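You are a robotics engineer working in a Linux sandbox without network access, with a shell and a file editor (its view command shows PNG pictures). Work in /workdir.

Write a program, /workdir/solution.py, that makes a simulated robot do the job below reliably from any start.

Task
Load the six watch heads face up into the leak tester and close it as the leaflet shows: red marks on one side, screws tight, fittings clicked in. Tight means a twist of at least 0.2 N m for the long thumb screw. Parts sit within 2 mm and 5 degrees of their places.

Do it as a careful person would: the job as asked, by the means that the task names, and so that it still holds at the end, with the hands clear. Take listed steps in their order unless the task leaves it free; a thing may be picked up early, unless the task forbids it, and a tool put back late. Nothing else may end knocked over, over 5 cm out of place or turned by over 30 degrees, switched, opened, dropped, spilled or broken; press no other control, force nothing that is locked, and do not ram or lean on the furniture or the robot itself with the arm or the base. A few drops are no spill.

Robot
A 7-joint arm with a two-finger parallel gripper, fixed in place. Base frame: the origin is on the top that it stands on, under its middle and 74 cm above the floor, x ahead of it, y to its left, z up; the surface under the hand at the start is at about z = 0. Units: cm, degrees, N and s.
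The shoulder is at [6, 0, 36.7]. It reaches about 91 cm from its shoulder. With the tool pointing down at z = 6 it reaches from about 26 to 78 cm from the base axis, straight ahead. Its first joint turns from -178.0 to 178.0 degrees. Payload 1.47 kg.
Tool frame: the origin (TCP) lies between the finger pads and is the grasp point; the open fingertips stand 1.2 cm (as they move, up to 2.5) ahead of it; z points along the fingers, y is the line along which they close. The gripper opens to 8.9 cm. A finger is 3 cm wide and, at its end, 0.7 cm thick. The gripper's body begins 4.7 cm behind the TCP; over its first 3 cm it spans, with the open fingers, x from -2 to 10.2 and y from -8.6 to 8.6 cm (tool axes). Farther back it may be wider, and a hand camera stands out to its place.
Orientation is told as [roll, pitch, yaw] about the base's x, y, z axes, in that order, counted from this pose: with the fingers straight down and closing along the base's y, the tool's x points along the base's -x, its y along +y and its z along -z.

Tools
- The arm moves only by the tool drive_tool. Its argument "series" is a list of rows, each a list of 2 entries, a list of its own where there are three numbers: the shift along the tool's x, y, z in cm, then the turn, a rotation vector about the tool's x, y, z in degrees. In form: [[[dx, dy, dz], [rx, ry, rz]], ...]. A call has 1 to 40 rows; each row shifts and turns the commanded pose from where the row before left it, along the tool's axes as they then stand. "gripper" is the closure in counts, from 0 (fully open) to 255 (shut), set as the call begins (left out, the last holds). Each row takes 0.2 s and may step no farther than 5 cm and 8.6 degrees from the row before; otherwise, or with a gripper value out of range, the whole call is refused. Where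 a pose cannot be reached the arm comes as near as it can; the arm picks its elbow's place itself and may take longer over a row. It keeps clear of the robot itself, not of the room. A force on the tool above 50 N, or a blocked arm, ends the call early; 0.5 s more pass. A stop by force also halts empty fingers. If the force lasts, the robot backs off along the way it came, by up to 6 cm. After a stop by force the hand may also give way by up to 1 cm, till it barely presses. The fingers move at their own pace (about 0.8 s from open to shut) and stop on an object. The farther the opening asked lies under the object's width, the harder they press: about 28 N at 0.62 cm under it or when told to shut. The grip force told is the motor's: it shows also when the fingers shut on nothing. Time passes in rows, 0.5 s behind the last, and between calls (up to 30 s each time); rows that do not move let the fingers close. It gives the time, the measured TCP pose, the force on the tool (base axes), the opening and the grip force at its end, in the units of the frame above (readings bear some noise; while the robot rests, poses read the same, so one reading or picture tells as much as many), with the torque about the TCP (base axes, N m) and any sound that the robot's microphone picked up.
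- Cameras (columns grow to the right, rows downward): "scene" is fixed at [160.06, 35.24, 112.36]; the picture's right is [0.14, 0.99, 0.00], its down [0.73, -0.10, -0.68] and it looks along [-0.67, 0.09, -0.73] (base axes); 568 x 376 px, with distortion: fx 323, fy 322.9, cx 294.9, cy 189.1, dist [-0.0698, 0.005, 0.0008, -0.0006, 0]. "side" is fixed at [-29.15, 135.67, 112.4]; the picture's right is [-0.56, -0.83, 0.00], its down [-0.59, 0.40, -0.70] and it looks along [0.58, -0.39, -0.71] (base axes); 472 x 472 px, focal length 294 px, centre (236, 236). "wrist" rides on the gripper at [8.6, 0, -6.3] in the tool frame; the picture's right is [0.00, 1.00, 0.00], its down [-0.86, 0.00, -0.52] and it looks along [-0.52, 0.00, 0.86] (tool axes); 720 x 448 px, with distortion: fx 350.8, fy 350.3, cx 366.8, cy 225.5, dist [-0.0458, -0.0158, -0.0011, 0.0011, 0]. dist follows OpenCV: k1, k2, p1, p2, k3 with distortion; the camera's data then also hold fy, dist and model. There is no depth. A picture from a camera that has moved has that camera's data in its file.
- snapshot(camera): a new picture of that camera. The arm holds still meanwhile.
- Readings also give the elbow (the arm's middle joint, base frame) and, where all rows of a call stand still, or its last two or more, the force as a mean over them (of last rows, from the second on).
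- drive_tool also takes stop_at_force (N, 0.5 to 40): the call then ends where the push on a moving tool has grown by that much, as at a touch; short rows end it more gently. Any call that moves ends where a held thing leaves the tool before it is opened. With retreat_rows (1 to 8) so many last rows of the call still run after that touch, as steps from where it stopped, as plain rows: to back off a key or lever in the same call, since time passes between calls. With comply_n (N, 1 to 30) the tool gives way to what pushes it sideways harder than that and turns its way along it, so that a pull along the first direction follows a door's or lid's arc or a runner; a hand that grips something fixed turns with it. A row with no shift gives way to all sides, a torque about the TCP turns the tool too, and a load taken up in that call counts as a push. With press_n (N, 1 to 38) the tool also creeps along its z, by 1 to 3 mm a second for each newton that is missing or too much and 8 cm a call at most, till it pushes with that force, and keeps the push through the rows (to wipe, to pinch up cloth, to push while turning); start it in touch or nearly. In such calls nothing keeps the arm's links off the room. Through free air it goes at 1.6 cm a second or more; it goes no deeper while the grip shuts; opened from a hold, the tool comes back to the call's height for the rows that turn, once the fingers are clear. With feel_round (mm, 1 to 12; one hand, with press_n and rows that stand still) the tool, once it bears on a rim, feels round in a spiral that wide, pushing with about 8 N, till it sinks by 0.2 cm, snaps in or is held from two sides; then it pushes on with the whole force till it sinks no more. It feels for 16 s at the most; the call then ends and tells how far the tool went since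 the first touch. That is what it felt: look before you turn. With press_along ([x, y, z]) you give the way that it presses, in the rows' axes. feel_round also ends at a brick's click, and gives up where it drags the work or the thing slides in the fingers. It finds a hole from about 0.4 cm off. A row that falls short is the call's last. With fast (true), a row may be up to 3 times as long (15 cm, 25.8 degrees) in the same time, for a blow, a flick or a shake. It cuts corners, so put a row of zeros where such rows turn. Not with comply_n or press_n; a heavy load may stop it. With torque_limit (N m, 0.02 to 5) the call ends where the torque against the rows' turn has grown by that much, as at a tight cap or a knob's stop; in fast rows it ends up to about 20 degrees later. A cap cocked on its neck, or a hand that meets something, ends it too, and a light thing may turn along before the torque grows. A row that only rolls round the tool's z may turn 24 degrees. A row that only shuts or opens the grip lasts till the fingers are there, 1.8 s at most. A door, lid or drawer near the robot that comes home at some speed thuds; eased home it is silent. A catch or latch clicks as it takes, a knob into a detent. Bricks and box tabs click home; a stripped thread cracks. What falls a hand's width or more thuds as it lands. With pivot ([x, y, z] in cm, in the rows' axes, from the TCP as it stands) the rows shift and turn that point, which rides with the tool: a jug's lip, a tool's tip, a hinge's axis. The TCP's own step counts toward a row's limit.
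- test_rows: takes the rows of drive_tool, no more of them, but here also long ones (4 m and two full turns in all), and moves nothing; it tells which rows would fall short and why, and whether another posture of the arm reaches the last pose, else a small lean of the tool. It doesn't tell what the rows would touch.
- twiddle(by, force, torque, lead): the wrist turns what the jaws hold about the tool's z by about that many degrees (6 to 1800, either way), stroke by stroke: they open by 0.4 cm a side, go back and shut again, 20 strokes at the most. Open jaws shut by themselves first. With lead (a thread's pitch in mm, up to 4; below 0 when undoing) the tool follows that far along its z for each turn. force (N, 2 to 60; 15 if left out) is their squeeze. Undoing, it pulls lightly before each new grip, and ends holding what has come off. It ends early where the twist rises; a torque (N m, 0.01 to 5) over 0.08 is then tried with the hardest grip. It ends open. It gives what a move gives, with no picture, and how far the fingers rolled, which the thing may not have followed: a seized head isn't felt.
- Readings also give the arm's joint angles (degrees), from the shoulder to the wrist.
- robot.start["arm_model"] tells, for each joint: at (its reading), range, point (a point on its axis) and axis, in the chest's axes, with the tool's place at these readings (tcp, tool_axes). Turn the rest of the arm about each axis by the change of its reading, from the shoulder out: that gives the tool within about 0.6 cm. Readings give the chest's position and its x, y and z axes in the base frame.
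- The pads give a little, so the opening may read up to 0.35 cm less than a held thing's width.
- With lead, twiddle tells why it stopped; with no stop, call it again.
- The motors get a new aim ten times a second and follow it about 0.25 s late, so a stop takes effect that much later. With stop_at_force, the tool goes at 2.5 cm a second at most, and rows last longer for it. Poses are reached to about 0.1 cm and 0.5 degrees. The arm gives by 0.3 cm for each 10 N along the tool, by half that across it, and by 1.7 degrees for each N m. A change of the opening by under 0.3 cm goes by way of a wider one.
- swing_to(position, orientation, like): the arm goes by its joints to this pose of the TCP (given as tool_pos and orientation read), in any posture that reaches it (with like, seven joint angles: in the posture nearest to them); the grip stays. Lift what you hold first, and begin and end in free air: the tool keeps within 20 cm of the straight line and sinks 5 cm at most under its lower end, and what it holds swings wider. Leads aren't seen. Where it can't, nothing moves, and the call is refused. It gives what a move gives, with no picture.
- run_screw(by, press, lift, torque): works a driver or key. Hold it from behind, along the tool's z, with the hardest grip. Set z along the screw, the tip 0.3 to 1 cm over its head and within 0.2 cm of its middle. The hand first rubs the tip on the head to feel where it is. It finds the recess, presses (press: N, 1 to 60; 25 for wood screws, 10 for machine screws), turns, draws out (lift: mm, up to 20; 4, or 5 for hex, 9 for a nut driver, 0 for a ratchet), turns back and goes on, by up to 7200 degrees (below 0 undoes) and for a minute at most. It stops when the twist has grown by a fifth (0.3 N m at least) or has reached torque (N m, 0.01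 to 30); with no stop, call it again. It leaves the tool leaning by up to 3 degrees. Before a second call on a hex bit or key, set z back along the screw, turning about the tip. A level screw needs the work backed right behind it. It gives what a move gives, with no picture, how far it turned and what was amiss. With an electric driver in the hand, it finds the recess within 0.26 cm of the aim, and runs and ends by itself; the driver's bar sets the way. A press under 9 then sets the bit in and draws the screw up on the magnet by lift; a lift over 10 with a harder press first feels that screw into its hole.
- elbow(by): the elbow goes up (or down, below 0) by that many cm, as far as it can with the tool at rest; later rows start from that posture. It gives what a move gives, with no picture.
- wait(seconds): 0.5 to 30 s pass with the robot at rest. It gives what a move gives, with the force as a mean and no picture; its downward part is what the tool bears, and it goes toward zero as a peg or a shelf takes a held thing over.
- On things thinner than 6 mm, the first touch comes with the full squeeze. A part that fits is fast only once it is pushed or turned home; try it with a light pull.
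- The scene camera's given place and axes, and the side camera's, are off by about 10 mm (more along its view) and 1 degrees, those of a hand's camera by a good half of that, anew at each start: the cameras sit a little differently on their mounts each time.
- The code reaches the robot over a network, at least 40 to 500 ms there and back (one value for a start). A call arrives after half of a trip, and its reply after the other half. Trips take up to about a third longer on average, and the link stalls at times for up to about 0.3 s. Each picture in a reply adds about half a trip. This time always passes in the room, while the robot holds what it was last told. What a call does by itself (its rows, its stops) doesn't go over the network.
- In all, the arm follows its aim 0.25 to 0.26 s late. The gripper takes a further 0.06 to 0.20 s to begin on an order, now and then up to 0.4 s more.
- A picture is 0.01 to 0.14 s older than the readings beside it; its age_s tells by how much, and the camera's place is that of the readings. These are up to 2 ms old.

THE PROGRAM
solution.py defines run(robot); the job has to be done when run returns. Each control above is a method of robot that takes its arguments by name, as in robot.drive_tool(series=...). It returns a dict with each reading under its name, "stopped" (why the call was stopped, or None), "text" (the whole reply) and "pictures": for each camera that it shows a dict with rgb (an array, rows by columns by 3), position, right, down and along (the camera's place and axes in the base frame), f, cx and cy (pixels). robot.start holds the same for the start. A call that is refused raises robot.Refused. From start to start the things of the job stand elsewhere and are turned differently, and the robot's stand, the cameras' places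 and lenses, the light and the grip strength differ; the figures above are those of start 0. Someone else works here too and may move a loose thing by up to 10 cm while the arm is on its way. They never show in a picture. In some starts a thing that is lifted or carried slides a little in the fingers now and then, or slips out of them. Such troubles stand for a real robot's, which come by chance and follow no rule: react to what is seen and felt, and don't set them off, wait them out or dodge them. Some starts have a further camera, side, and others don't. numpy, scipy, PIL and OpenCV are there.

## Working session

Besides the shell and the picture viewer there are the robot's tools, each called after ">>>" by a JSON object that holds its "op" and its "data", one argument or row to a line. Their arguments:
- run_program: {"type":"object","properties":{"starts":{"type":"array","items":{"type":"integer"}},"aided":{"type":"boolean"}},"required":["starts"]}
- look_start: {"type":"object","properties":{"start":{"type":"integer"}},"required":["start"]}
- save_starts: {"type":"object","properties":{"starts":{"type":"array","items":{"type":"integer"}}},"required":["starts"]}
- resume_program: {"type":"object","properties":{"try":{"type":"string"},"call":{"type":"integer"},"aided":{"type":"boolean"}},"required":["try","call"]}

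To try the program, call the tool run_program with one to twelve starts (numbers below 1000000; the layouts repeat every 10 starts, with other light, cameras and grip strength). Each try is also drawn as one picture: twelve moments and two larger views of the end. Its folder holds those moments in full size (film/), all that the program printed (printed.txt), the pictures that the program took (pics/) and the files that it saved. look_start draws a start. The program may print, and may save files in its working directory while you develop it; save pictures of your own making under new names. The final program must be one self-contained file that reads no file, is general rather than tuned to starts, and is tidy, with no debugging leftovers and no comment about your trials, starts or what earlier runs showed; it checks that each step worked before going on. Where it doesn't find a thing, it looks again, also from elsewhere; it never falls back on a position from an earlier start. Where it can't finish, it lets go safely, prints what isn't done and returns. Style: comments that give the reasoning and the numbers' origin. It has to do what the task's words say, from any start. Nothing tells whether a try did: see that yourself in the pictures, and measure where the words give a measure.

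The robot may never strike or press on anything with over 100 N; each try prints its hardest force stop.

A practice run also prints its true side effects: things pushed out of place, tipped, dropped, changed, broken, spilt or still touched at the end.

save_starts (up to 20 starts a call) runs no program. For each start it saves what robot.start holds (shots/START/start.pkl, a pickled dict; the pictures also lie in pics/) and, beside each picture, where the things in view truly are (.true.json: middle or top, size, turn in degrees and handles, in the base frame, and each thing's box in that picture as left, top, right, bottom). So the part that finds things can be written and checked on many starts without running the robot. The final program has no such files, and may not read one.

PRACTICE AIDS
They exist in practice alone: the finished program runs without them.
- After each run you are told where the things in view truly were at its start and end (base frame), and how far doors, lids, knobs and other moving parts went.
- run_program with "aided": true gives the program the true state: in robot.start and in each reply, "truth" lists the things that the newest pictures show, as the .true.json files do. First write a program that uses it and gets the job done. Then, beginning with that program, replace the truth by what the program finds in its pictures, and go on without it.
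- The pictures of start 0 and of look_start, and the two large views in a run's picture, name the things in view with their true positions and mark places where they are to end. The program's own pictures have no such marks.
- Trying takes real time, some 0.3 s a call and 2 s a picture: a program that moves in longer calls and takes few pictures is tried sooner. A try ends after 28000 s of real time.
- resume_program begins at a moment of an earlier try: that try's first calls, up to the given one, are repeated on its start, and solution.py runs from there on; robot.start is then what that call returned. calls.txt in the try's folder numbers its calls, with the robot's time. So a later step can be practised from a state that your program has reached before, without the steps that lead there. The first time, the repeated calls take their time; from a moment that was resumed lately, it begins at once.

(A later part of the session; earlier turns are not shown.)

```bash
cd /workdir && cat src/p3_parts.py src/p4_arm.py
```

```text
# ----------------------------------------------------------------------------------------
# The parts. Their sizes were measured from close pictures, to about 0.2 mm.
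# ----------------------------------------------------------------------------------------

TRAY = 0.6                                      # the trays' top
FLOOR = 1.2                                     # the top of the tester's base plate
CORNERS = [(5.4, 5.4), (-5.4, -5.4), (5.4, -5.4), (-5.4, 5.4)]      # screws, crosswise
BUSH_TOP = 2.35                                 # the threaded bushes that take the screws
POCKETS = [on_circle(2.87, angle, 0.3) for angle in (90, 210, 330)]  # in a rack's frame
RACK_STEP = 1.8                                 # a rack's hub carries the next rack this high
TUBE_HEIGHT = 5.0
LID_UNDER, LID_TOP = 0.6, 1.6                   # the lid's plate, over its spigot's end


class Kind:
    """What is known of one kind of part.
    rest: the height of its foot in the tray. solids: (x, y, radius, top) cylinders round it.
    rings: (height over its foot, [(radius, mix)]) by which it is searched for.
    marks: points whose `mark_mix` is highest at the right yaw, which repeats by `period`."""

    def __init__(self, name, number, rest, outline, rings, solids, marks=(), mark_mix=None,
                 period=None):
        self.name, self.number, self.rest, self.outline = name, number, rest, outline
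        self.rings, self.solids = rings, solids
        self.marks, self.mark_mix, self.period = np.array(marks), mark_mix, period
        self.freedoms = LEVEL + (SPIN if period else [])
        self.bare = outline                     # its outline when it is out of its holder


def base_kind():
    """Its frame has the red mark on the -x side, as the lid's has."""
    outline = Outline().box((0, 0, FLOOR), 7.45, 7.45, BLUE, FAR)
    outline.box((-6.85, 0, FLOOR), 0.43, 2.2, RED, count=8)
    outline.rim((0, 0, 1.78), 5.68, LIGHT, NEAR, 90).rim((0, 0, FLOOR), 5.68, LIGHT, FAR, 90)
    outline.rim((0, 0, 1.78), 6.07, -LIGHT, FAR, 90).rim((0, 0, FLOOR), 6.07, -LIGHT, NEAR, 90)
    for x, y in CORNERS:
        outline.rim((x, y, BUSH_TOP), 0.76, -BLUE, FAR, 20).solid(x, y, 0.76, FLOOR, BUSH_TOP)
    marks = [(-6.85, y, FLOOR) for y in np.linspace(-2.2, 2.2, 9)]
    return Kind("tester base", 1, 0, outline, (1.5, [(5.6, LIGHT), (6.15, -LIGHT)]),
                [(0, 0, 7.5, FLOOR)] + [(x, y, 0.8, BUSH_TOP) for x, y in CORNERS],
                marks, RED, 360)


def rack_kind():
    """Its three-cornered socket is turned like the base's peg at the same yaw."""
    outline = Outline().rim((0, 0, 0.3), 5.04, CREAM, count=120).solid(0, 0, 0.8, 0.3, 2.2)
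    marks = []
    for pocket in POCKETS:
        outline.rim(pocket, 1.99, LIGHT, FAR)   # the shaded inner wall of a pocket
        marks += [pocket + on_circle(2.04, angle, 0.1) for angle in range(0, 360, 12)]
    return Kind("watch rack", 2, TRAY, outline, (0.3, [(5.04, CREAM)]),
                [(0, 0, 5.05, 0.3), (0, 0, 0.8, 2.4)], marks, -LIGHT, 120)


def head_kind():
    """The orange ring shows only on the face."""
    outline = Outline().rim((0, 0, 1.03), 1.69, RED).rim((0, 0, 1.03), 1.455, -RED)
    outline.rim((0, 0, 0.89), 1.925, -LIGHT, FAR).rim((0, 0, 0.1), 1.925, -LIGHT, NEAR)
    return Kind("watch head", 6, 1.05, outline, (1.03, [(1.75, RED), (1.4, -RED)]),
                [(0, 0, 1.95, 1.05)])


def tube_kind():
    outline = Outline().rim((0, 0, 0), 5.2, -SMOKY, FAR, 120).rim((0, 0, 0), 5.6, SMOKY, NEAR, 120)
    outline.rim((0, 0, TUBE_HEIGHT), 5.6, SMOKY, FAR, 120)
    outline.rim((0, 0, TUBE_HEIGHT), 5.2, -SMOKY, NEAR, 120)
    outline.flank(0, 0, 5.6, 0, TUBE_HEIGHT, SMOKY)
    return Kind("chamber tube", 1, TRAY, outline, (TUBE_HEIGHT, [(5.6, SMOKY)]),
                [(0, 0, 5.6, TUBE_HEIGHT)])


def lid_kind():
    outline = Outline().box((0, 0, LID_TOP), 6.59, 6.59, BLUE, FAR, 30)
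    outline.box((0, 0, LID_UNDER), 6.59, 6.59, BLUE, NEAR, 30)
    outline.box((-6.0, 0, LID_TOP), 0.45, 2.2, RED, count=8)
    outline.rim((0, 0, 3.2), 1.61, -BLUE, FAR).solid(0, 0, 1.6, LID_TOP, 3.2)
    for x, y in CORNERS:
        outline.rim((x, y, LID_TOP), 0.35, -BLUE, count=12)
    for x in (-4, 4):
        outline.rim((x, 0, LID_TOP), 1.29, -BLUE, count=30).solid(x, 0, 0.76, LID_TOP, 2.6)
    marks = [(-6.0, y, LID_TOP) for y in np.linspace(-2.2, 2.2, 9)]
    solids = [(0, 0, 9.3, LID_TOP), (0, 0, 1.6, 3.2), (-4, 0, 0.8, 2.6), (4, 0, 0.8, 2.6)]
    return Kind("lid", 1, TRAY, outline, (3.2, [(1.61, -BLUE)]), solids, marks, RED, 360)


def screw_kind():
    outline, bare = [Outline().post(0, 0, 1.26, 6.0, 7.0, -LIGHT) for _ in range(2)]
    kind = Kind("thumb screw", 4, 0.8, outline, (6.8, [(1.3, -LIGHT)]), [(0, 0, 1.3, 7.1)])
    kind.bare = bare.flank(0, 0, 0.29, 0, 4.5, ANY).rim((0, 0, 0), 0.29, ANY, NEAR, 24)
    return kind


def pump_kind():
    outline, bare = [Outline().rim((0, 0, 1.2), 0.98, ANY, NEAR).flank(0, 0, 1.0, 1.2, 6.3, ANY)
                     .solid(0, 0, 1.18, 7.1, 7.6) for _ in range(2)]
    outline.rim((0, 0, 7.58), 1.18, -LIGHT, FAR)
    kind = Kind("hand pump", 1, 0.8, outline, (7.5, [(1.2, -LIGHT)]), [(0, 0, 1.2, 7.9)])
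    kind.bare = bare                            # in the hand its cap is black on black
    return kind


def valve_kind():
    outline = Outline().post(0, 0, 0.855, 1.56, 2.86, DEEP_RED)
    return Kind("bleed valve", 1, 0.8, outline, (2.6, [(0.9, RED)]), [(0, 0, 0.9, 2.9)])


def gauge_kind():
    """The needle's hub counts as much as the dial's edge, which a gleaming bezel can hide."""
    outline = Outline().rim((0, 0, 3.18), 1.905, LIGHT).rim((0, 0, 3.18), 0.155, -LIGHT)
    return Kind("pressure gauge", 1, 0.8, outline, (3.18, [(1.95, LIGHT)]), [(0, 0, 2.1, 3.2)])


BASE, RACK, HEAD, TUBE, LID = base_kind(), rack_kind(), head_kind(), tube_kind(), lid_kind()
SCREW, PUMP, VALVE, GAUGE = screw_kind(), pump_kind(), valve_kind(), gauge_kind()
KINDS = (RACK, HEAD, TUBE, LID, SCREW, PUMP, VALVE, GAUGE)


def best_yaw(kind, place, views):
    """The yaw, to 2 degrees, at which a part's marks show best."""
    yaws = np.arange(0, kind.period, 2.0)
    points = np.array([carry(upright(place, yaw), kind.marks) for yaw in yaws])
    score = np.zeros(len(yaws))
    for view in views:
        pixels = view.project(points)
        shows = view.sample(pixels, view.free()) == 255
        if shows.any():
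            tone = view.sample(pixels) @ kind.mark_mix
            score += np.sum((tone - np.median(tone[shows])) * shows, axis=1)
    return yaws[np.argmax(score)]


def search(kind, views, reaches=(6, 3, 2)):
    """Fits of the kind's outline at its likeliest places in the views, the best first."""
    height, rings = kind.rings
    fits = []
    for place in ring_places(views, kind.rest + height, rings, kind.number + 4):
        place = place - UP * height
        frame = upright(place, best_yaw(kind, place, views) if kind.period else 0)
        fits.append(Fit(kind.outline, frame, views, kind.freedoms, reaches))
    return sorted(fits, key=lambda fit: -fit.score)


def search_fallen(kind, views):
    """The same for a part that may lie aslant, on the table or on anything up to the lid."""
    height, rings = kind.rings
    freedoms = kind.freedoms + HEIGHT + LEAN
    fits = []
    for view, rest in itertools.product(views, np.arange(0, 8, 1.5)):
        for place in ring_places([view], rest + height, rings, kind.number + 2):
            place = place - UP * height
            frame = upright(place, best_yaw(kind, place, [view]) if kind.period else 0)
            fit = Fit(kind.outline, frame, [view], freedoms, (10, 6, 3, 2))
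            if fit.score > 0.3:
                fits.append(Fit(kind.outline, fit.frame, views, freedoms, (15, 10, 6, 3, 2)))
    return sorted((fit for fit in fits if fit.score > 0.3 and -0.5 < fit.frame[2, 3] < 10),
                  key=lambda fit: -fit.score)


# ----------------------------------------------------------------------------------------
# The arm
# ----------------------------------------------------------------------------------------

SHOULDER = np.array([6.0, 0.0, 36.7])
HIGH = 36.0                                     # a height that clears the leaflet with any load
STILL = [[0, 0, 0], [0, 0, 0]]                  # a row that lets 0.2 s pass


def hand_pose(place, yaw, pitch=0.0):
    """A tool pose with the fingers closing level. Pitch raises the camera's side."""
    return pose(place, tool_axes([0, pitch, yaw]))


def azimuth(place):
    return np.degrees(np.arctan2(place[1] - SHOULDER[1], place[0] - SHOULDER[0]))


def polar(tool):
    """Azimuth, radius, height, roll, pitch and heading. At heading 0 the camera is on the far
    side and the last joint in the middle of its range."""
    place = tool[:3, 3]
    roll, pitch, yaw = orientation_of(tool)
    return np.array([azimuth(place), np.linalg.norm((place - SHOULDER)[:2]), place[2],
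                     roll, pitch, wrap(yaw - azimuth(place) - 180)])


def from_polar(values):
    angle, radius, height, roll, pitch, heading = values
    return pose(SHOULDER * (1, 1, 0) + on_circle(radius, angle, height),
                tool_axes([roll, pitch, angle + 180 + heading]))


def arc(start, goal, pace=4.0):
    """Poses from start to goal round the first joint, so that the wrist never winds up."""
    first, change = polar(start), polar(goal) - polar(start)
    change[0] = wrap(change[0])
    length = np.hypot(np.linalg.norm(change[1:3]),
                      np.radians(change[0]) * (first[1] + max(change[1], 0)))
    angle = np.linalg.norm([change[3], change[4], change[0] + change[5]])
    count = int(max(length / pace, angle / 8)) + 1
    return [from_polar(first + change * k / count) for k in range(1, count + 1)]


def line(start, goal, pace=4.0):
    shift, vector = goal[:3, 3] - start[:3, 3], turn_vector(goal[:3, :3] @ start[:3, :3].T)
    count = int(max(np.linalg.norm(shift) / pace, np.linalg.norm(vector) / 8)) + 1
    return [nudged(start, np.r_[shift, vector] * k / count) for k in range(1, count + 1)]


def stretch(tool):
    """How far the wrist point is from the shoulder. By the arm's model it lies 24.7 cm behind
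    the TCP and 7.6 cm inward."""
    along = tool[:3, 2]
    flange = tool[:3, 3] - 24.7 * along - SHOULDER
    outward = unit(flange * (1, 1, 0))
    return np.linalg.norm(flange - 7.6 * unit(outward - (outward @ along) * along))


def in_reach(tool):
    """Whether the arm gets there with its elbow up. The elbow's limits keep the stretch between
    13.4 and 64.9 cm, and a sideways lean uses up the last joint's +-175 degrees."""
    angle, _, _, _, _, heading = polar(tool)
    sideways = np.degrees(np.arcsin(abs(on_circle(1, angle + 90) @ tool[:3, 2])))
    return 14.0 < stretch(tool) < 63.6 and abs(heading) + 2 * sideways < 150


class Arm:
    """`tool` is the measured pose. `aim` is the commanded one, from which rows count."""

    def __init__(self, robot):
        self.robot = robot
        self.sounds = []
        self._read(robot.start)
        self.aim = self.tool

    def _read(self, reply):
        self.reply = reply
        self.tool = pose(reply["tool_pos"], tool_axes(reply["orientation"]))
        self.width = reply["grip_width"]
        self.force = np.array(reply["ft_force"])
        self.joints = reply["joint angles"]
        self.sounds += re.findall("[a-z]+", str(reply.get("heard") or ""))

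    def call(self, name, **arguments):
        """A control that moves the tool in a way of its own."""
        self._read(getattr(self.robot, name)(**arguments))
        self.aim = self.tool

    def miss(self):
        """How far the tool is from its aim, with 4 degrees counting as 1 cm."""
        miss = inverse(self.aim) @ self.tool
        return max(np.linalg.norm(miss[:3, 3]), np.linalg.norm(turn_vector(miss[:3, :3])) / 4)

    def follow(self, poses, rest=0, **options):
        """Drives through the poses and rests for some rows. False if it did not get there."""
        steps = [inverse(a) @ b for a, b in zip([self.aim] + poses, poses)]
        rows = [[step[:3, 3].tolist(), turn_vector(step[:3, :3]).tolist()] for step in steps]
        rows += [STILL] * rest
        start, self.aim = self.aim, (poses or [self.aim])[-1]
        for first in range(0, len(rows), 40):
            self._read(self.robot.drive_tool(series=rows[first:first + 40], **options))
            stop = self.reply["stopped"] or ""
            if "as far along" in stop:          # a touch leaves the aim on the rows' line
                way = self.aim[:3, 3] - start[:3, 3]
                share = (self.aim[:3, 3] - self.tool[:3, 3]) @ way / (way @ way + 1e-9)
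                self.aim = shifted(self.aim, -share * way)
                return False
            if stop or "out of reach" in self.reply["text"]:
                self.aim = self.tool
                return False
        if self.miss() > 0.5:                   # near its limits the arm lags
            self._read(self.robot.drive_tool(series=[STILL] * 3))
        return self.miss() < 0.8

    def move(self, goal, pace=4.0, **options):
        return self.follow(line(self.aim, goal, pace), **options)

    def rise(self, by, **options):
        return self.move(raised(self.aim, by), **options)

    def fingers(self, width):
        """Sets the opening, which falls by 0.0357 cm a count from 9 cm. 0 grips."""
        counts = 255 if width == 0 else int(np.clip((9.0 - width) / 0.0357, 0, 255))
        self.follow([], rest=1, gripper=counts)

    def swing(self, goal):
        """Goes to the goal by the joints, with the elbow over the line to the hand and the wrist
        unwound, where every joint has room. False if there is no such way."""
        angle, _, _, _, _, heading = polar(goal)
        try:
            self.call("swing_to", position=goal[:3, 3].tolist(),
                      orientation=orientation_of(goal).tolist(),
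                      like=[float(angle), 0, 0, 120, 0, 40, float(-heading)])
        except self.robot.Refused:
            return False
        if not self.reply["stopped"]:
            self.aim = goal
        return not self.reply["stopped"]

    def steer(self, goal):
        """The joints stick by 1 mm or so, and each small move shakes them loose, so the miss
        that is measured is made up for in small moves."""
        self.move(goal, 0.5)
        for _ in range(3):
            miss = (goal[:3, 3] - self.tool[:3, 3]) * (1, 1, 0)
            if np.linalg.norm(miss) < 0.06:
                break
            self.move(shifted(self.aim, 0.6 * miss))

    def straighten(self):
        """The elbow drifts sideways as the hand turns, and in the end into a joint's limit.
        Raising it as far as it goes brings it back over the line to the hand."""
        if abs(self.joints[2]) > 15:
            self._read(self.robot.elbow(by=20))

    def twisted(self):
        """Passing a singular posture can turn the shoulder or the wrist right over."""
        return max(abs(self.joints[2]), abs(self.joints[4])) > 90

    def climb(self):
        self.rise(max(HIGH - self.aim[2, 3], 0))

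    def untwist(self, goal):
        """Swings into a plain posture over the goal. That can take the hand far off its line,
        so it is done at a height that clears the leaflet."""
        self.climb()
        options = (raised(goal, HIGH - goal[2, 3]),
                   from_polar([azimuth(self.aim[:3, 3]), 44, HIGH, 0, 0, 0]))
        return any(map(self.swing, filter(in_reach, options)))

    def unwind(self):
        """Rolls the last joint back to the middle of its range."""
        count = int(abs(self.joints[6]) / 8) + 1
        self.follow([self.aim @ upright((0, 0, 0), -self.joints[6] * k / count)
                     for k in range(1, count + 1)])


class Grip:
    """How a kind of part is held. width: between the pads. low: the fingers' lowest corner over
    the part's foot. play: how much wider the fingers open. draw: the lift that frees it from
    its holder. offset: the held wall's distance from the part's middle."""

    def __init__(self, width, low, play, draw, offset=0.0):
        self.width, self.low, self.play, self.draw, self.offset = width, low, play, draw, offset

    def tool(self, frame, yaw, pitch, side=1):
        """The tool's pose on a part. A pitched finger holds the part close to its low corner,
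        so that little of its depth is lost."""
        edge = -np.clip(pitch / 12, -1, 1) * (self.low < 3)
        height = self.low + (FINGER_HALF - abs(edge)) * np.sin(np.radians(abs(pitch)))
        tool = frame @ hand_pose(UP * height, yaw, pitch)
        return tool @ pose([-edge, side * self.offset, -fingertip(self.width)])


GRIPS = {RACK: Grip(1.6, 0.68, 1.2, 1.5), HEAD: Grip(3.9, 0.33, 0.7, 1.5),
         TUBE: Grip(0.6, 3.5, 1.2, 1.5, offset=5.29), LID: Grip(3.2, 1.8, 1.2, 1.5),
         SCREW: Grip(2.55, 5.6, 1.2, 7.0), PUMP: Grip(2.0, 2.3, 1.5, 2.0),
         VALVE: Grip(1.75, 1.4, 1.2, 2.0), GAUGE: Grip(4.1, 1.6, 1.0, 2.0)}
```

```bash
cd /workdir && cat src/p5_bench.py src/p6_job.py
```

```text
# ----------------------------------------------------------------------------------------
# The bench: what stands where, and how the hand gets about
# ----------------------------------------------------------------------------------------

# A true fit scores 0.6 and more unless it is in glare. A false one reaches 0.4 in a search of
# the whole bench, but only 0.25 at one given place.
SURE, LIKELY = 0.5, 0.4


class Part:
    def __init__(self, kind, frame):
        self.kind, self.frame = kind, frame
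        self.fitted = False                     # it sits in the tester
        self.shunned = []                       # closing directions that did not work

    def solids(self, frame=None):
        """Rows of (x, y, radius, low, top) in the base frame."""
        frame = self.frame if frame is None else frame
        return [(*carry(frame, (x, y, 0))[:2], radius, frame[2, 3], frame[2, 3] + top)
                for x, y, radius, top in self.kind.solids]


def gaps(points, solids):
    """For each point, about how far it is from the nearest solid."""
    x, y, radius, _, top = np.array(solids).T
    sideways = np.hypot(points[:, :1] - x, points[:, 1:2] - y) - radius
    return np.maximum(sideways, points[:, 2:] - top).min(axis=1)


def view_pose(target, distance, heading, pitch):
    """The tool pose that has the target in the middle of the picture."""
    tool = hand_pose(target, azimuth(target) + 180 + heading, pitch)
    return shifted(tool, target - carry(tool @ CAMERA, (0, 0, distance)))


class Bench:
    def __init__(self, robot):
        self.arm = Arm(robot)
        self.mount = np.eye(4)
        self.base = None
        self.parts = []
        self.stands = []                        # solids of the leaflet's and the screws' stands
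        self.unknown = 9.0                      # how high things not yet found may reach
        self.held = None                        # the part in the hand
        self.in_hand = None                     # its frame in the tool's

    def held_frame(self):
        return self.arm.tool @ self.in_hand

    def standing(self, without=None):
        return [solid for part in [self.base] + self.parts
                if part is not without and part is not self.held for solid in part.solids()]

    def solids(self, without=None):
        """All that the hand must keep off. Beside a part that lies on the bare table, the
        fingers may go below the trays' top."""
        floor = min(self.unknown, without.frame[2, 3]) if without else self.unknown
        return [(0, 0, 500, 0, floor)] + self.stands + self.standing(without)

    def blockers(self, without=None):
        """All that may hide a part from the camera."""
        return self.standing(without) + (self.held.solids(self.held_frame()) if self.held else [])

    def route(self, goal):
        """Up, over and down to the goal, as low as leaves 1.5 cm to spare."""
        start, points = self.arm.aim, hand_points(self.arm.width)
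        if self.held:
            reach = max(solid[2] for solid in self.held.kind.solids)
            foot = [on_circle(r, a) for r in (reach / 2, reach) for a in range(0, 360, 15)]
            points = np.vstack([points, carry(self.in_hand, foot)])
        solids = self.solids()
        for height in np.arange(min(start[2, 3], goal[2, 3], HIGH), HIGH + 1, 1.0):
            first, last = [raised(end, max(height - end[2, 3], 0)) for end in (start, goal)]
            if all(gaps(carry(tool, points), solids).min() > 1.5
                   for tool in [first] + arc(first, last, 1.5)):
                break
        return line(start, first) + arc(first, last) + line(last, goal)

    def travel(self, goal):
        """Goes to the goal; a second time from a fresh posture if the arm does not get there,
        or ends so twisted that it may not get on."""
        arm = self.arm
        for fresh in (arm.twisted(), True):
            if fresh:
                note("UNTWIST", arm.joints)
                arm.untwist(goal)
            way = self.route(goal)
            arrived = arm.follow(way, rest=1)
            if self.held:
                self.check_held(way)
            if arrived:
                arm.straighten()
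                if fresh or self.held or not arm.twisted():
                    return
        raise Trouble("the hand was stopped on its way")

    def check_held(self, way=()):
        """If the part has left the fingers, it fell somewhere along the way so far."""
        if self.arm.width > GRIPS[self.held.kind].width - 0.4:
            return
        here = self.arm.tool
        way = list(way) or [here]
        way = way[:np.argmin([apart(tool, here) for tool in way]) + 1]
        places = [carry(tool @ self.in_hand, (0, 0, 0)) * (1, 1, 0) for tool in way[::-4]]
        note("SLIP", self.held.kind.name, places)
        raise Lost(self.held, places)

    def look(self):
        picture = self.arm.robot.snapshot(camera="wrist")["pictures"]["wrist"]
        return View(picture, self.arm.width, self.mount)

    def look_from(self, tool):
        self.travel(tool)
        return self.look()

    def views_of(self, target, distance):
        """Two views of a place from different sides, as far as the hand gets there."""
        views = []
        for side in (1, -1):
            options = [view_pose(target, distance + more, side * heading, pitch)
                       for more in (0, 6) for heading in (35, 70, 15, 110)
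                       for pitch in (15, 25, 5, 35, -5, 45, -15)]
            for tool in filter(in_reach, options):
                if gaps(carry(tool, hand_points(self.arm.width)), self.solids()).min() > 2:
                    views.append(self.look_from(tool))
                    break
        return views

    def glimpse(self, angle):
        """Looks straight down from well over the leaflet. Gives the best fit of the base, if
        any, and the view. The fit's height is left free for the camera's unknown mount."""
        arm, tool = self.arm, from_polar([angle, 44, HIGH, 0, 25, 0])
        arm.climb()
        if not arm.swing(tool):
            arm.follow(arc(arm.aim, tool), rest=1)
        view = self.look()
        fits = [Fit(BASE.outline, fit.frame, [view], BASE.freedoms + HEIGHT)
                for fit in search(BASE, [view], (10, 6, 3, 2))]
        note("glimpse", *fits[:2])
        return max(fits, key=lambda fit: fit.score, default=None), view

    def find_base(self):
        """Turns farther and farther from where the hand began, first to the side where watch
        heads show. At the picture's side a finger may hide the red mark, so the base is looked
        at once more from straight above, where a true fit scores 0.85 and a false one 0.35."""
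        self.arm.fingers(9)
        first, side = azimuth(self.arm.aim[:3, 3]), 0
        for offset in (0, 20, 45, 70, -20, -45, -70):
            fit, view = self.glimpse(first + side * offset)
            if not side:
                heads = [head.frame for head in search(HEAD, [view]) if head.score > SURE]
                side = np.copysign(1, wrap(azimuth(heads[0][:3, 3]) - first) if heads else -first)
            if fit and fit.score > 0.3:
                fit, view = self.glimpse(azimuth(fit.frame[:3, 3]))
                if fit and fit.score > 0.6 and self.calibrate(fit.frame, view):
                    return
        raise Trouble("the tester's base is nowhere to be seen")

    def calibrate(self, frame, first_view):
        """Fits the camera's mount and the base together. The mount is off by up to 1.2 cm, and
        only views that differ in heading and pitch tell that from an error in the place."""
        frame = raised(frame, -frame[2, 3])
        self.base = Part(BASE, frame)
        # The leaflet's stand is 42 cm long and 27 cm high, and begins 18 cm to the base's +y.
        self.stands = [(*carry(frame, (x, 27, 0))[:2], 9, 0, 27) for x in range(-18, 19, 6)]
        centre = frame[:3, 3] + UP * FLOOR
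        views = [first_view] + [
            self.look_from(view_pose(centre, *where))
            for where in ((25, 60, 20), (24, 125, 0), (22, 0, 0), (24, -125, 0), (22, -60, 10))]
        fit = Fit(BASE.outline, frame, views, BASE.freedoms, (30, 20, 12, 6, 3, 2, 2),
                  calibrate=True)
        note("calibrated", fit)
        self.base.frame = fit.frame
        if fit.match < 0.7:
            self.mount[:] = np.eye(4)
        return fit.match >= 0.7

    def on_bench(self, fit):
        """Whether a fit lies within 10 cm of the trays, and so is no drawing on the leaflet."""
        x, y, _ = carry(inverse(self.base.frame), fit.frame[:3, 3])
        return abs(x) < 50 and -28 < y < 19

    def survey(self):
        """Finds the parts in the trays, which lie at the base's two ends."""
        views = [view for x in (25, -25)
                 for view in self.views_of(carry(self.base.frame, (x, -2, 0)), 33)]
        for kind in KINDS:
            fits = [fit for fit in search(kind, views) if fit.score > SURE and self.on_bench(fit)]
            note("survey", kind.name, *[fit.score for fit in fits])
            self.parts += [Part(kind, fit.frame) for fit in fits[:kind.number]]
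        for kind in KINDS:
            while len(self.of_kind(kind)) < kind.number:
                self.parts.append(Part(kind, self.hunt(kind)))
        self.stands += [(*part.frame[:2, 3], 0.8, 0, 6.8) for part in self.of_kind(SCREW)]
        self.unknown = TRAY

    def of_kind(self, kind):
        return [part for part in self.parts if part.kind is kind]

    def hunt(self, kind, places=(), lost=None):
        """The frame of a part that is lost or not yet known. It is looked for at these places
        first, then all over the bench."""
        others = [part.frame for part in self.of_kind(kind) if part is not lost]
        around = [carry(self.base.frame, (x, y, 0)) for y in (-2, -14) for x in (25, -25, 0)]
        for place, distance in [(place, 28) for place in places] + [(p, 33) for p in around]:
            views = self.views_of(place, distance)
            fits = [fit for fit in search_fallen(kind, views) if self.on_bench(fit) and
                    all(np.linalg.norm((fit.frame - other)[:3, 3]) > 1 for other in others)]
            note("hunt", kind.name, place, *fits[:3])
            if fits:
                views = self.views_of(fits[0].frame[:3, 3], 22) or views
                fit = self.measure(kind, fits[0].frame, views, lost)
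                if fit.score > SURE:
                    return fit.frame
        raise Trouble(f"a {kind.name} is nowhere to be seen")

    def measure(self, kind, frame, views, part):
        """Fits a part with all its freedoms. A flat part can lie aslant on a rim; a slim one
        stands or topples, so that a small lean of it is the fit's error."""
        freedoms, blockers = kind.freedoms + HEIGHT, self.blockers(part)
        for reaches in ((10, 6, 3), (3, 2)):
            fit = Fit(kind.outline, frame, views, freedoms + LEAN, reaches, blockers)
            frame = fit.frame
        note("closer", fit)
        if lean_of(frame) < (1.5 if kind in (RACK, HEAD, LID) else 10):
            middle = carry(frame, UP * kind.rings[0])
            frame = upright(middle - UP * kind.rings[0], yaw_of(frame))
            fit = Fit(kind.outline, frame, views, freedoms, (3, 2), blockers)
        return fit

    def refit(self, part, view, freedoms=None):
        """The part's frame, if it shows near where it was or is hidden; otherwise None. The
        wider search is for a tray that has been nudged."""
        fits = []
        for reaches in ((6, 3, 2), (16, 10, 6, 3, 2)):
            fits.append(Fit(part.kind.outline, part.frame, [view], freedoms or part.kind.freedoms,
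                            reaches, self.blockers(part)))
            note("spot", part.kind.name, fits[-1], fits[-1].frame[:3, 3] - part.frame[:3, 3])
            if fits[0].count < 25:
                return part.frame
            if fits[-1].match > 0.6:
                break
        best = max(fits, key=lambda fit: fit.match)
        return best.frame if best.match > LIKELY else None

    def spot(self, part, view, freedoms=None):
        """Brings a part's place up to date; False if it is gone."""
        frame = self.refit(part, view, freedoms)
        if frame is not None:
            part.frame = frame
        return frame is not None


# ----------------------------------------------------------------------------------------
# Handling parts
# ----------------------------------------------------------------------------------------

# Where to try a part that does not go in: twice on the spot, since the arm alone errs by
# 1 mm, then in rings about as far apart as the holes' play.
TRIES = [np.zeros(3)] * 2 + [on_circle(radius, angle) for radius, step in ((0.13, 90), (0.25, 45))
                             for angle in range(0, 360, step)]


class Handler(Bench):
    def crowding(self, tool, part):
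        """A cost for having the open hand there: infinite out of reach, high where it touches,
        and rising near other things and near the ends of the arm's reach."""
        grip = GRIPS[part.kind]
        drawn = raised(tool, grip.draw + 1)
        if not (in_reach(tool) and in_reach(drawn)):
            return np.inf
        room = gaps(carry(tool, hand_points(grip.width + grip.play)), self.solids(part))
        touch = 50 + 200 * -room.min() if room.min() < 0.02 else 0
        strain = max(16.5 - stretch(drawn), stretch(tool) - 62, 0)
        _, _, _, _, pitch, heading = polar(tool)
        return (touch + np.sum(np.clip(1 - room / 1.2, 0, 1) ** 2) + 3 * strain
                + abs(pitch) / 2 + (heading / 90) ** 2)

    def placing(self, part, in_hand, goal):
        """The best (cost, tool pose) that puts the part on the goal, or on a turn of it that
        looks the same."""
        tools = [goal @ upright((0, 0, 0), yaw) @ inverse(in_hand)
                 for yaw in range(0, 360, part.kind.period or 10)]
        return min(((self.crowding(tool, part), tool) for tool in tools), key=lambda pair: pair[0])

    def plan(self, part, goal):
        """The grasp that is best for taking the part and for putting it on the goal."""
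        grip, options = GRIPS[part.kind], []
        for pitch in (0, -5, 5, -10, 10, -15, 15, -20, 20, 25, 30, 35, 40):
            grasps = [grip.tool(part.frame, yaw, pitch, side) for yaw in range(0, 360, 10)
                      for side in ((1, -1) if grip.offset else (1,))]
            if part.kind is LID:                # its sockets stand on the boss's -x and +x
                grasps = [tool for tool in grasps if abs(tool[:3, 1] @ part.frame[:3, 0]) < 0.5]
            costs = [self.crowding(tool, part) +
                     sum(20 * (tool[:3, 1] @ way) ** 4 for way in part.shunned) for tool in grasps]
            for k in np.argsort(costs)[:12 if part.kind.period else 2]:
                if costs[k] < np.inf:
                    cost, _ = self.placing(part, inverse(grasps[k]) @ part.frame, goal)
                    options.append((costs[k] + cost, grasps[k]))
        cost, grasp = min(options, key=lambda pair: pair[0], default=(np.inf, None))
        note("plan", part.kind.name, cost)
        if cost == np.inf:
            raise Trouble(f"there is no way to hold the {part.kind.name}")
        return grasp

    def hover(self, tool, height):
        """The pose over this one from which to look, leaning as needed to stay in reach."""
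        over = raised(tool, height)
        options = [over @ pose((0, 0, 0), turn((0, extra, 0))) for extra in (0, 5, -5, 10, -10)]
        return next(filter(in_reach, options), over)

    def reach_for(self, part, grasp):
        """Brings the open fingers round the part, where a last look shows it."""
        arm, grip = self.arm, GRIPS[part.kind]
        in_hand = inverse(grasp) @ part.frame
        self.travel(self.hover(grasp, 6))
        if not self.spot(part, self.look()):
            raise Lost(part, [part.frame[:3, 3]])
        grasp = part.frame @ inverse(in_hand)
        arm.fingers(grip.width + grip.play)
        arm.move(raised(grasp, 2.5))
        if not arm.move(grasp, 0.4, stop_at_force=6) and arm.tool[2, 3] > grasp[2, 3] + 0.2:
            part.shunned.append(grasp[:3, 1])
            raise Lost(part, [part.frame[:3, 3]])

    def take(self, part, goal):
        arm, grip = self.arm, GRIPS[part.kind]
        grasp = self.plan(part, goal)
        side = (inverse(grasp) @ part.frame)[1, 3]
        self.reach_for(part, grasp)
        arm.fingers(0)
        if abs(arm.width - grip.width) > 0.4:
            part.shunned.append(grasp[:3, 1])
            raise Lost(part, [part.frame[:3, 3]])
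        self.held, self.in_hand = part, inverse(arm.tool) @ part.frame
        self.in_hand[1, 3] = side               # the fingers centre it between them
        part.fitted = False
        arm.rise(grip.draw, pace=1.0)
        self.check_held()

    def see_in_hand(self):
        """Measures how the held part has slid. The long parts look alike all along the line
        of sight, so for them only the slide under their weight and a tilt are fitted."""
        self.check_held()
        kind, view = self.held.kind, self.look()
        frame = view.tool @ self.in_hand
        along, across = view.tool[:3, 0], view.tool[:3, 1]
        lever = frame[:3, 3] - carry(view.tool, (0, 0, fingertip(view.width) - 1))
        freedoms = [slide(UP, 0.3), slide(across, 0.05)]
        if kind not in (SCREW, PUMP):
            freedoms += [slide(np.cross(across, UP), 0.2)]
        if kind in (SCREW, RACK, LID, TUBE):
            freedoms += [swivel(across, 2, lever)]
        if kind in (RACK, LID, TUBE):
            freedoms += [swivel(along, 1, lever)] + kind.freedoms[2:]
        fits = [Fit(kind.bare, raised(frame, -drop), [view], freedoms, (5, 3, 2))
                for drop in (0, 0.3, 0.6, 0.9)]
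        fit = max(fits, key=lambda fit: fit.match)
        note("held", fit, np.array([np.cross(across, UP), across, UP]) @ (fit.frame[:3, 3] - frame[:3, 3]), turn_vector(view.tool[:3, :3].T @ fit.frame[:3, :3] @ frame[:3, :3].T @ view.tool[:3, :3]))
        if fit.match > 0.45:
            self.in_hand = inverse(view.tool) @ fit.frame
        return view

    def over(self, goal):
        """How high the held part stands over the goal."""
        return self.held_frame()[2, 3] - goal[2, 3]

    def steer(self, frame):
        self.arm.steer(frame @ inverse(self.in_hand))
        self.check_held()

    def sink(self, goal, enough):
        """Lowers the held part until it bears, and tells how high over the goal it stands.
        A stop on a chamfer eases the hand sideways, so it goes on while it gains."""
        height = np.inf
        while True:
            last, height = height, self.over(goal)
            note("sink", self.held_frame()[:3, 3] - goal[:3, 3])
            if height < enough or last - height < 0.08:
                return height
            self.arm.rise(-height - 0.4, pace=0.1, stop_at_force=4)
            self.check_held()

    def bring(self, goal, entry, holder):
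        """Carries the held part to over the goal, sees that the holder is still there, and
        gives the turn of the goal that the part is to take."""
        _, tool = self.placing(self.held, self.in_hand, goal)
        goal = tool @ self.in_hand
        self.travel(raised(tool, entry + 1.5))
        if self.refit(holder, self.see_in_hand()) is None:
            raise Lost(holder, [holder.frame[:3, 3]])
        self.steer(raised(goal, entry + 1.5))   # lined up before it passes its neighbours
        return goal

    def enter(self, goal, entry, tries=TRIES):
        """Gets the held part onto the goal, whose hole or peg begins `entry` cm over it.
        False if it still stands too high at the last try."""
        for count, offset in enumerate(tries):
            if count:
                self.arm.rise(entry + 0.35 - self.over(goal), pace=0.5)
            enough = min(entry / 2 + 0.01 * count, 0.25)
            self.steer(shifted(goal, offset + UP * (entry + 0.35)))
            if self.sink(goal, enough) < enough:
                return True
            self.see_in_hand()                  # it may only have slid in the fingers
            if self.over(goal) < enough:
                return True
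        return False

    def release(self, kind):
        """Opens no wider than the neighbours allow, and draws the fingers up off the part."""
        arm, self.held = self.arm, None
        arm.fingers(GRIPS[kind].width + GRIPS[kind].play)
        arm.rise(2.5, pace=1.0)
        arm.move(self.hover(arm.aim, 4), gripper=0, rest=1)

    def let_go(self, frame, holder):
        """Releases the held part, and checks that it stands where it was put. A head may tip
        its rack by 7 degrees until the other two balance it."""
        part = self.held
        part.frame, part.fitted = frame, True
        self.release(part.kind)
        view = self.look()
        self.spot(holder, view)
        give = HEIGHT + LEAN if part.kind is HEAD else [slide(UP, 0.1)]
        seen = self.refit(part, view, part.kind.freedoms + give)
        if seen is None or apart(seen, frame) > (0.5 if part.kind is HEAD else 0.3):
            raise Lost(part, [frame[:3, 3]])
        return view

    def put_back(self):
        """Sets the held part down where it was taken from."""
        kind, home = self.held.kind, self.held.frame
        entry = GRIPS[kind].draw - 1
        self.travel(raised(home @ inverse(self.in_hand), entry + 1.5))
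        self.see_in_hand()
        self.enter(home, entry)
        self.release(kind)
```

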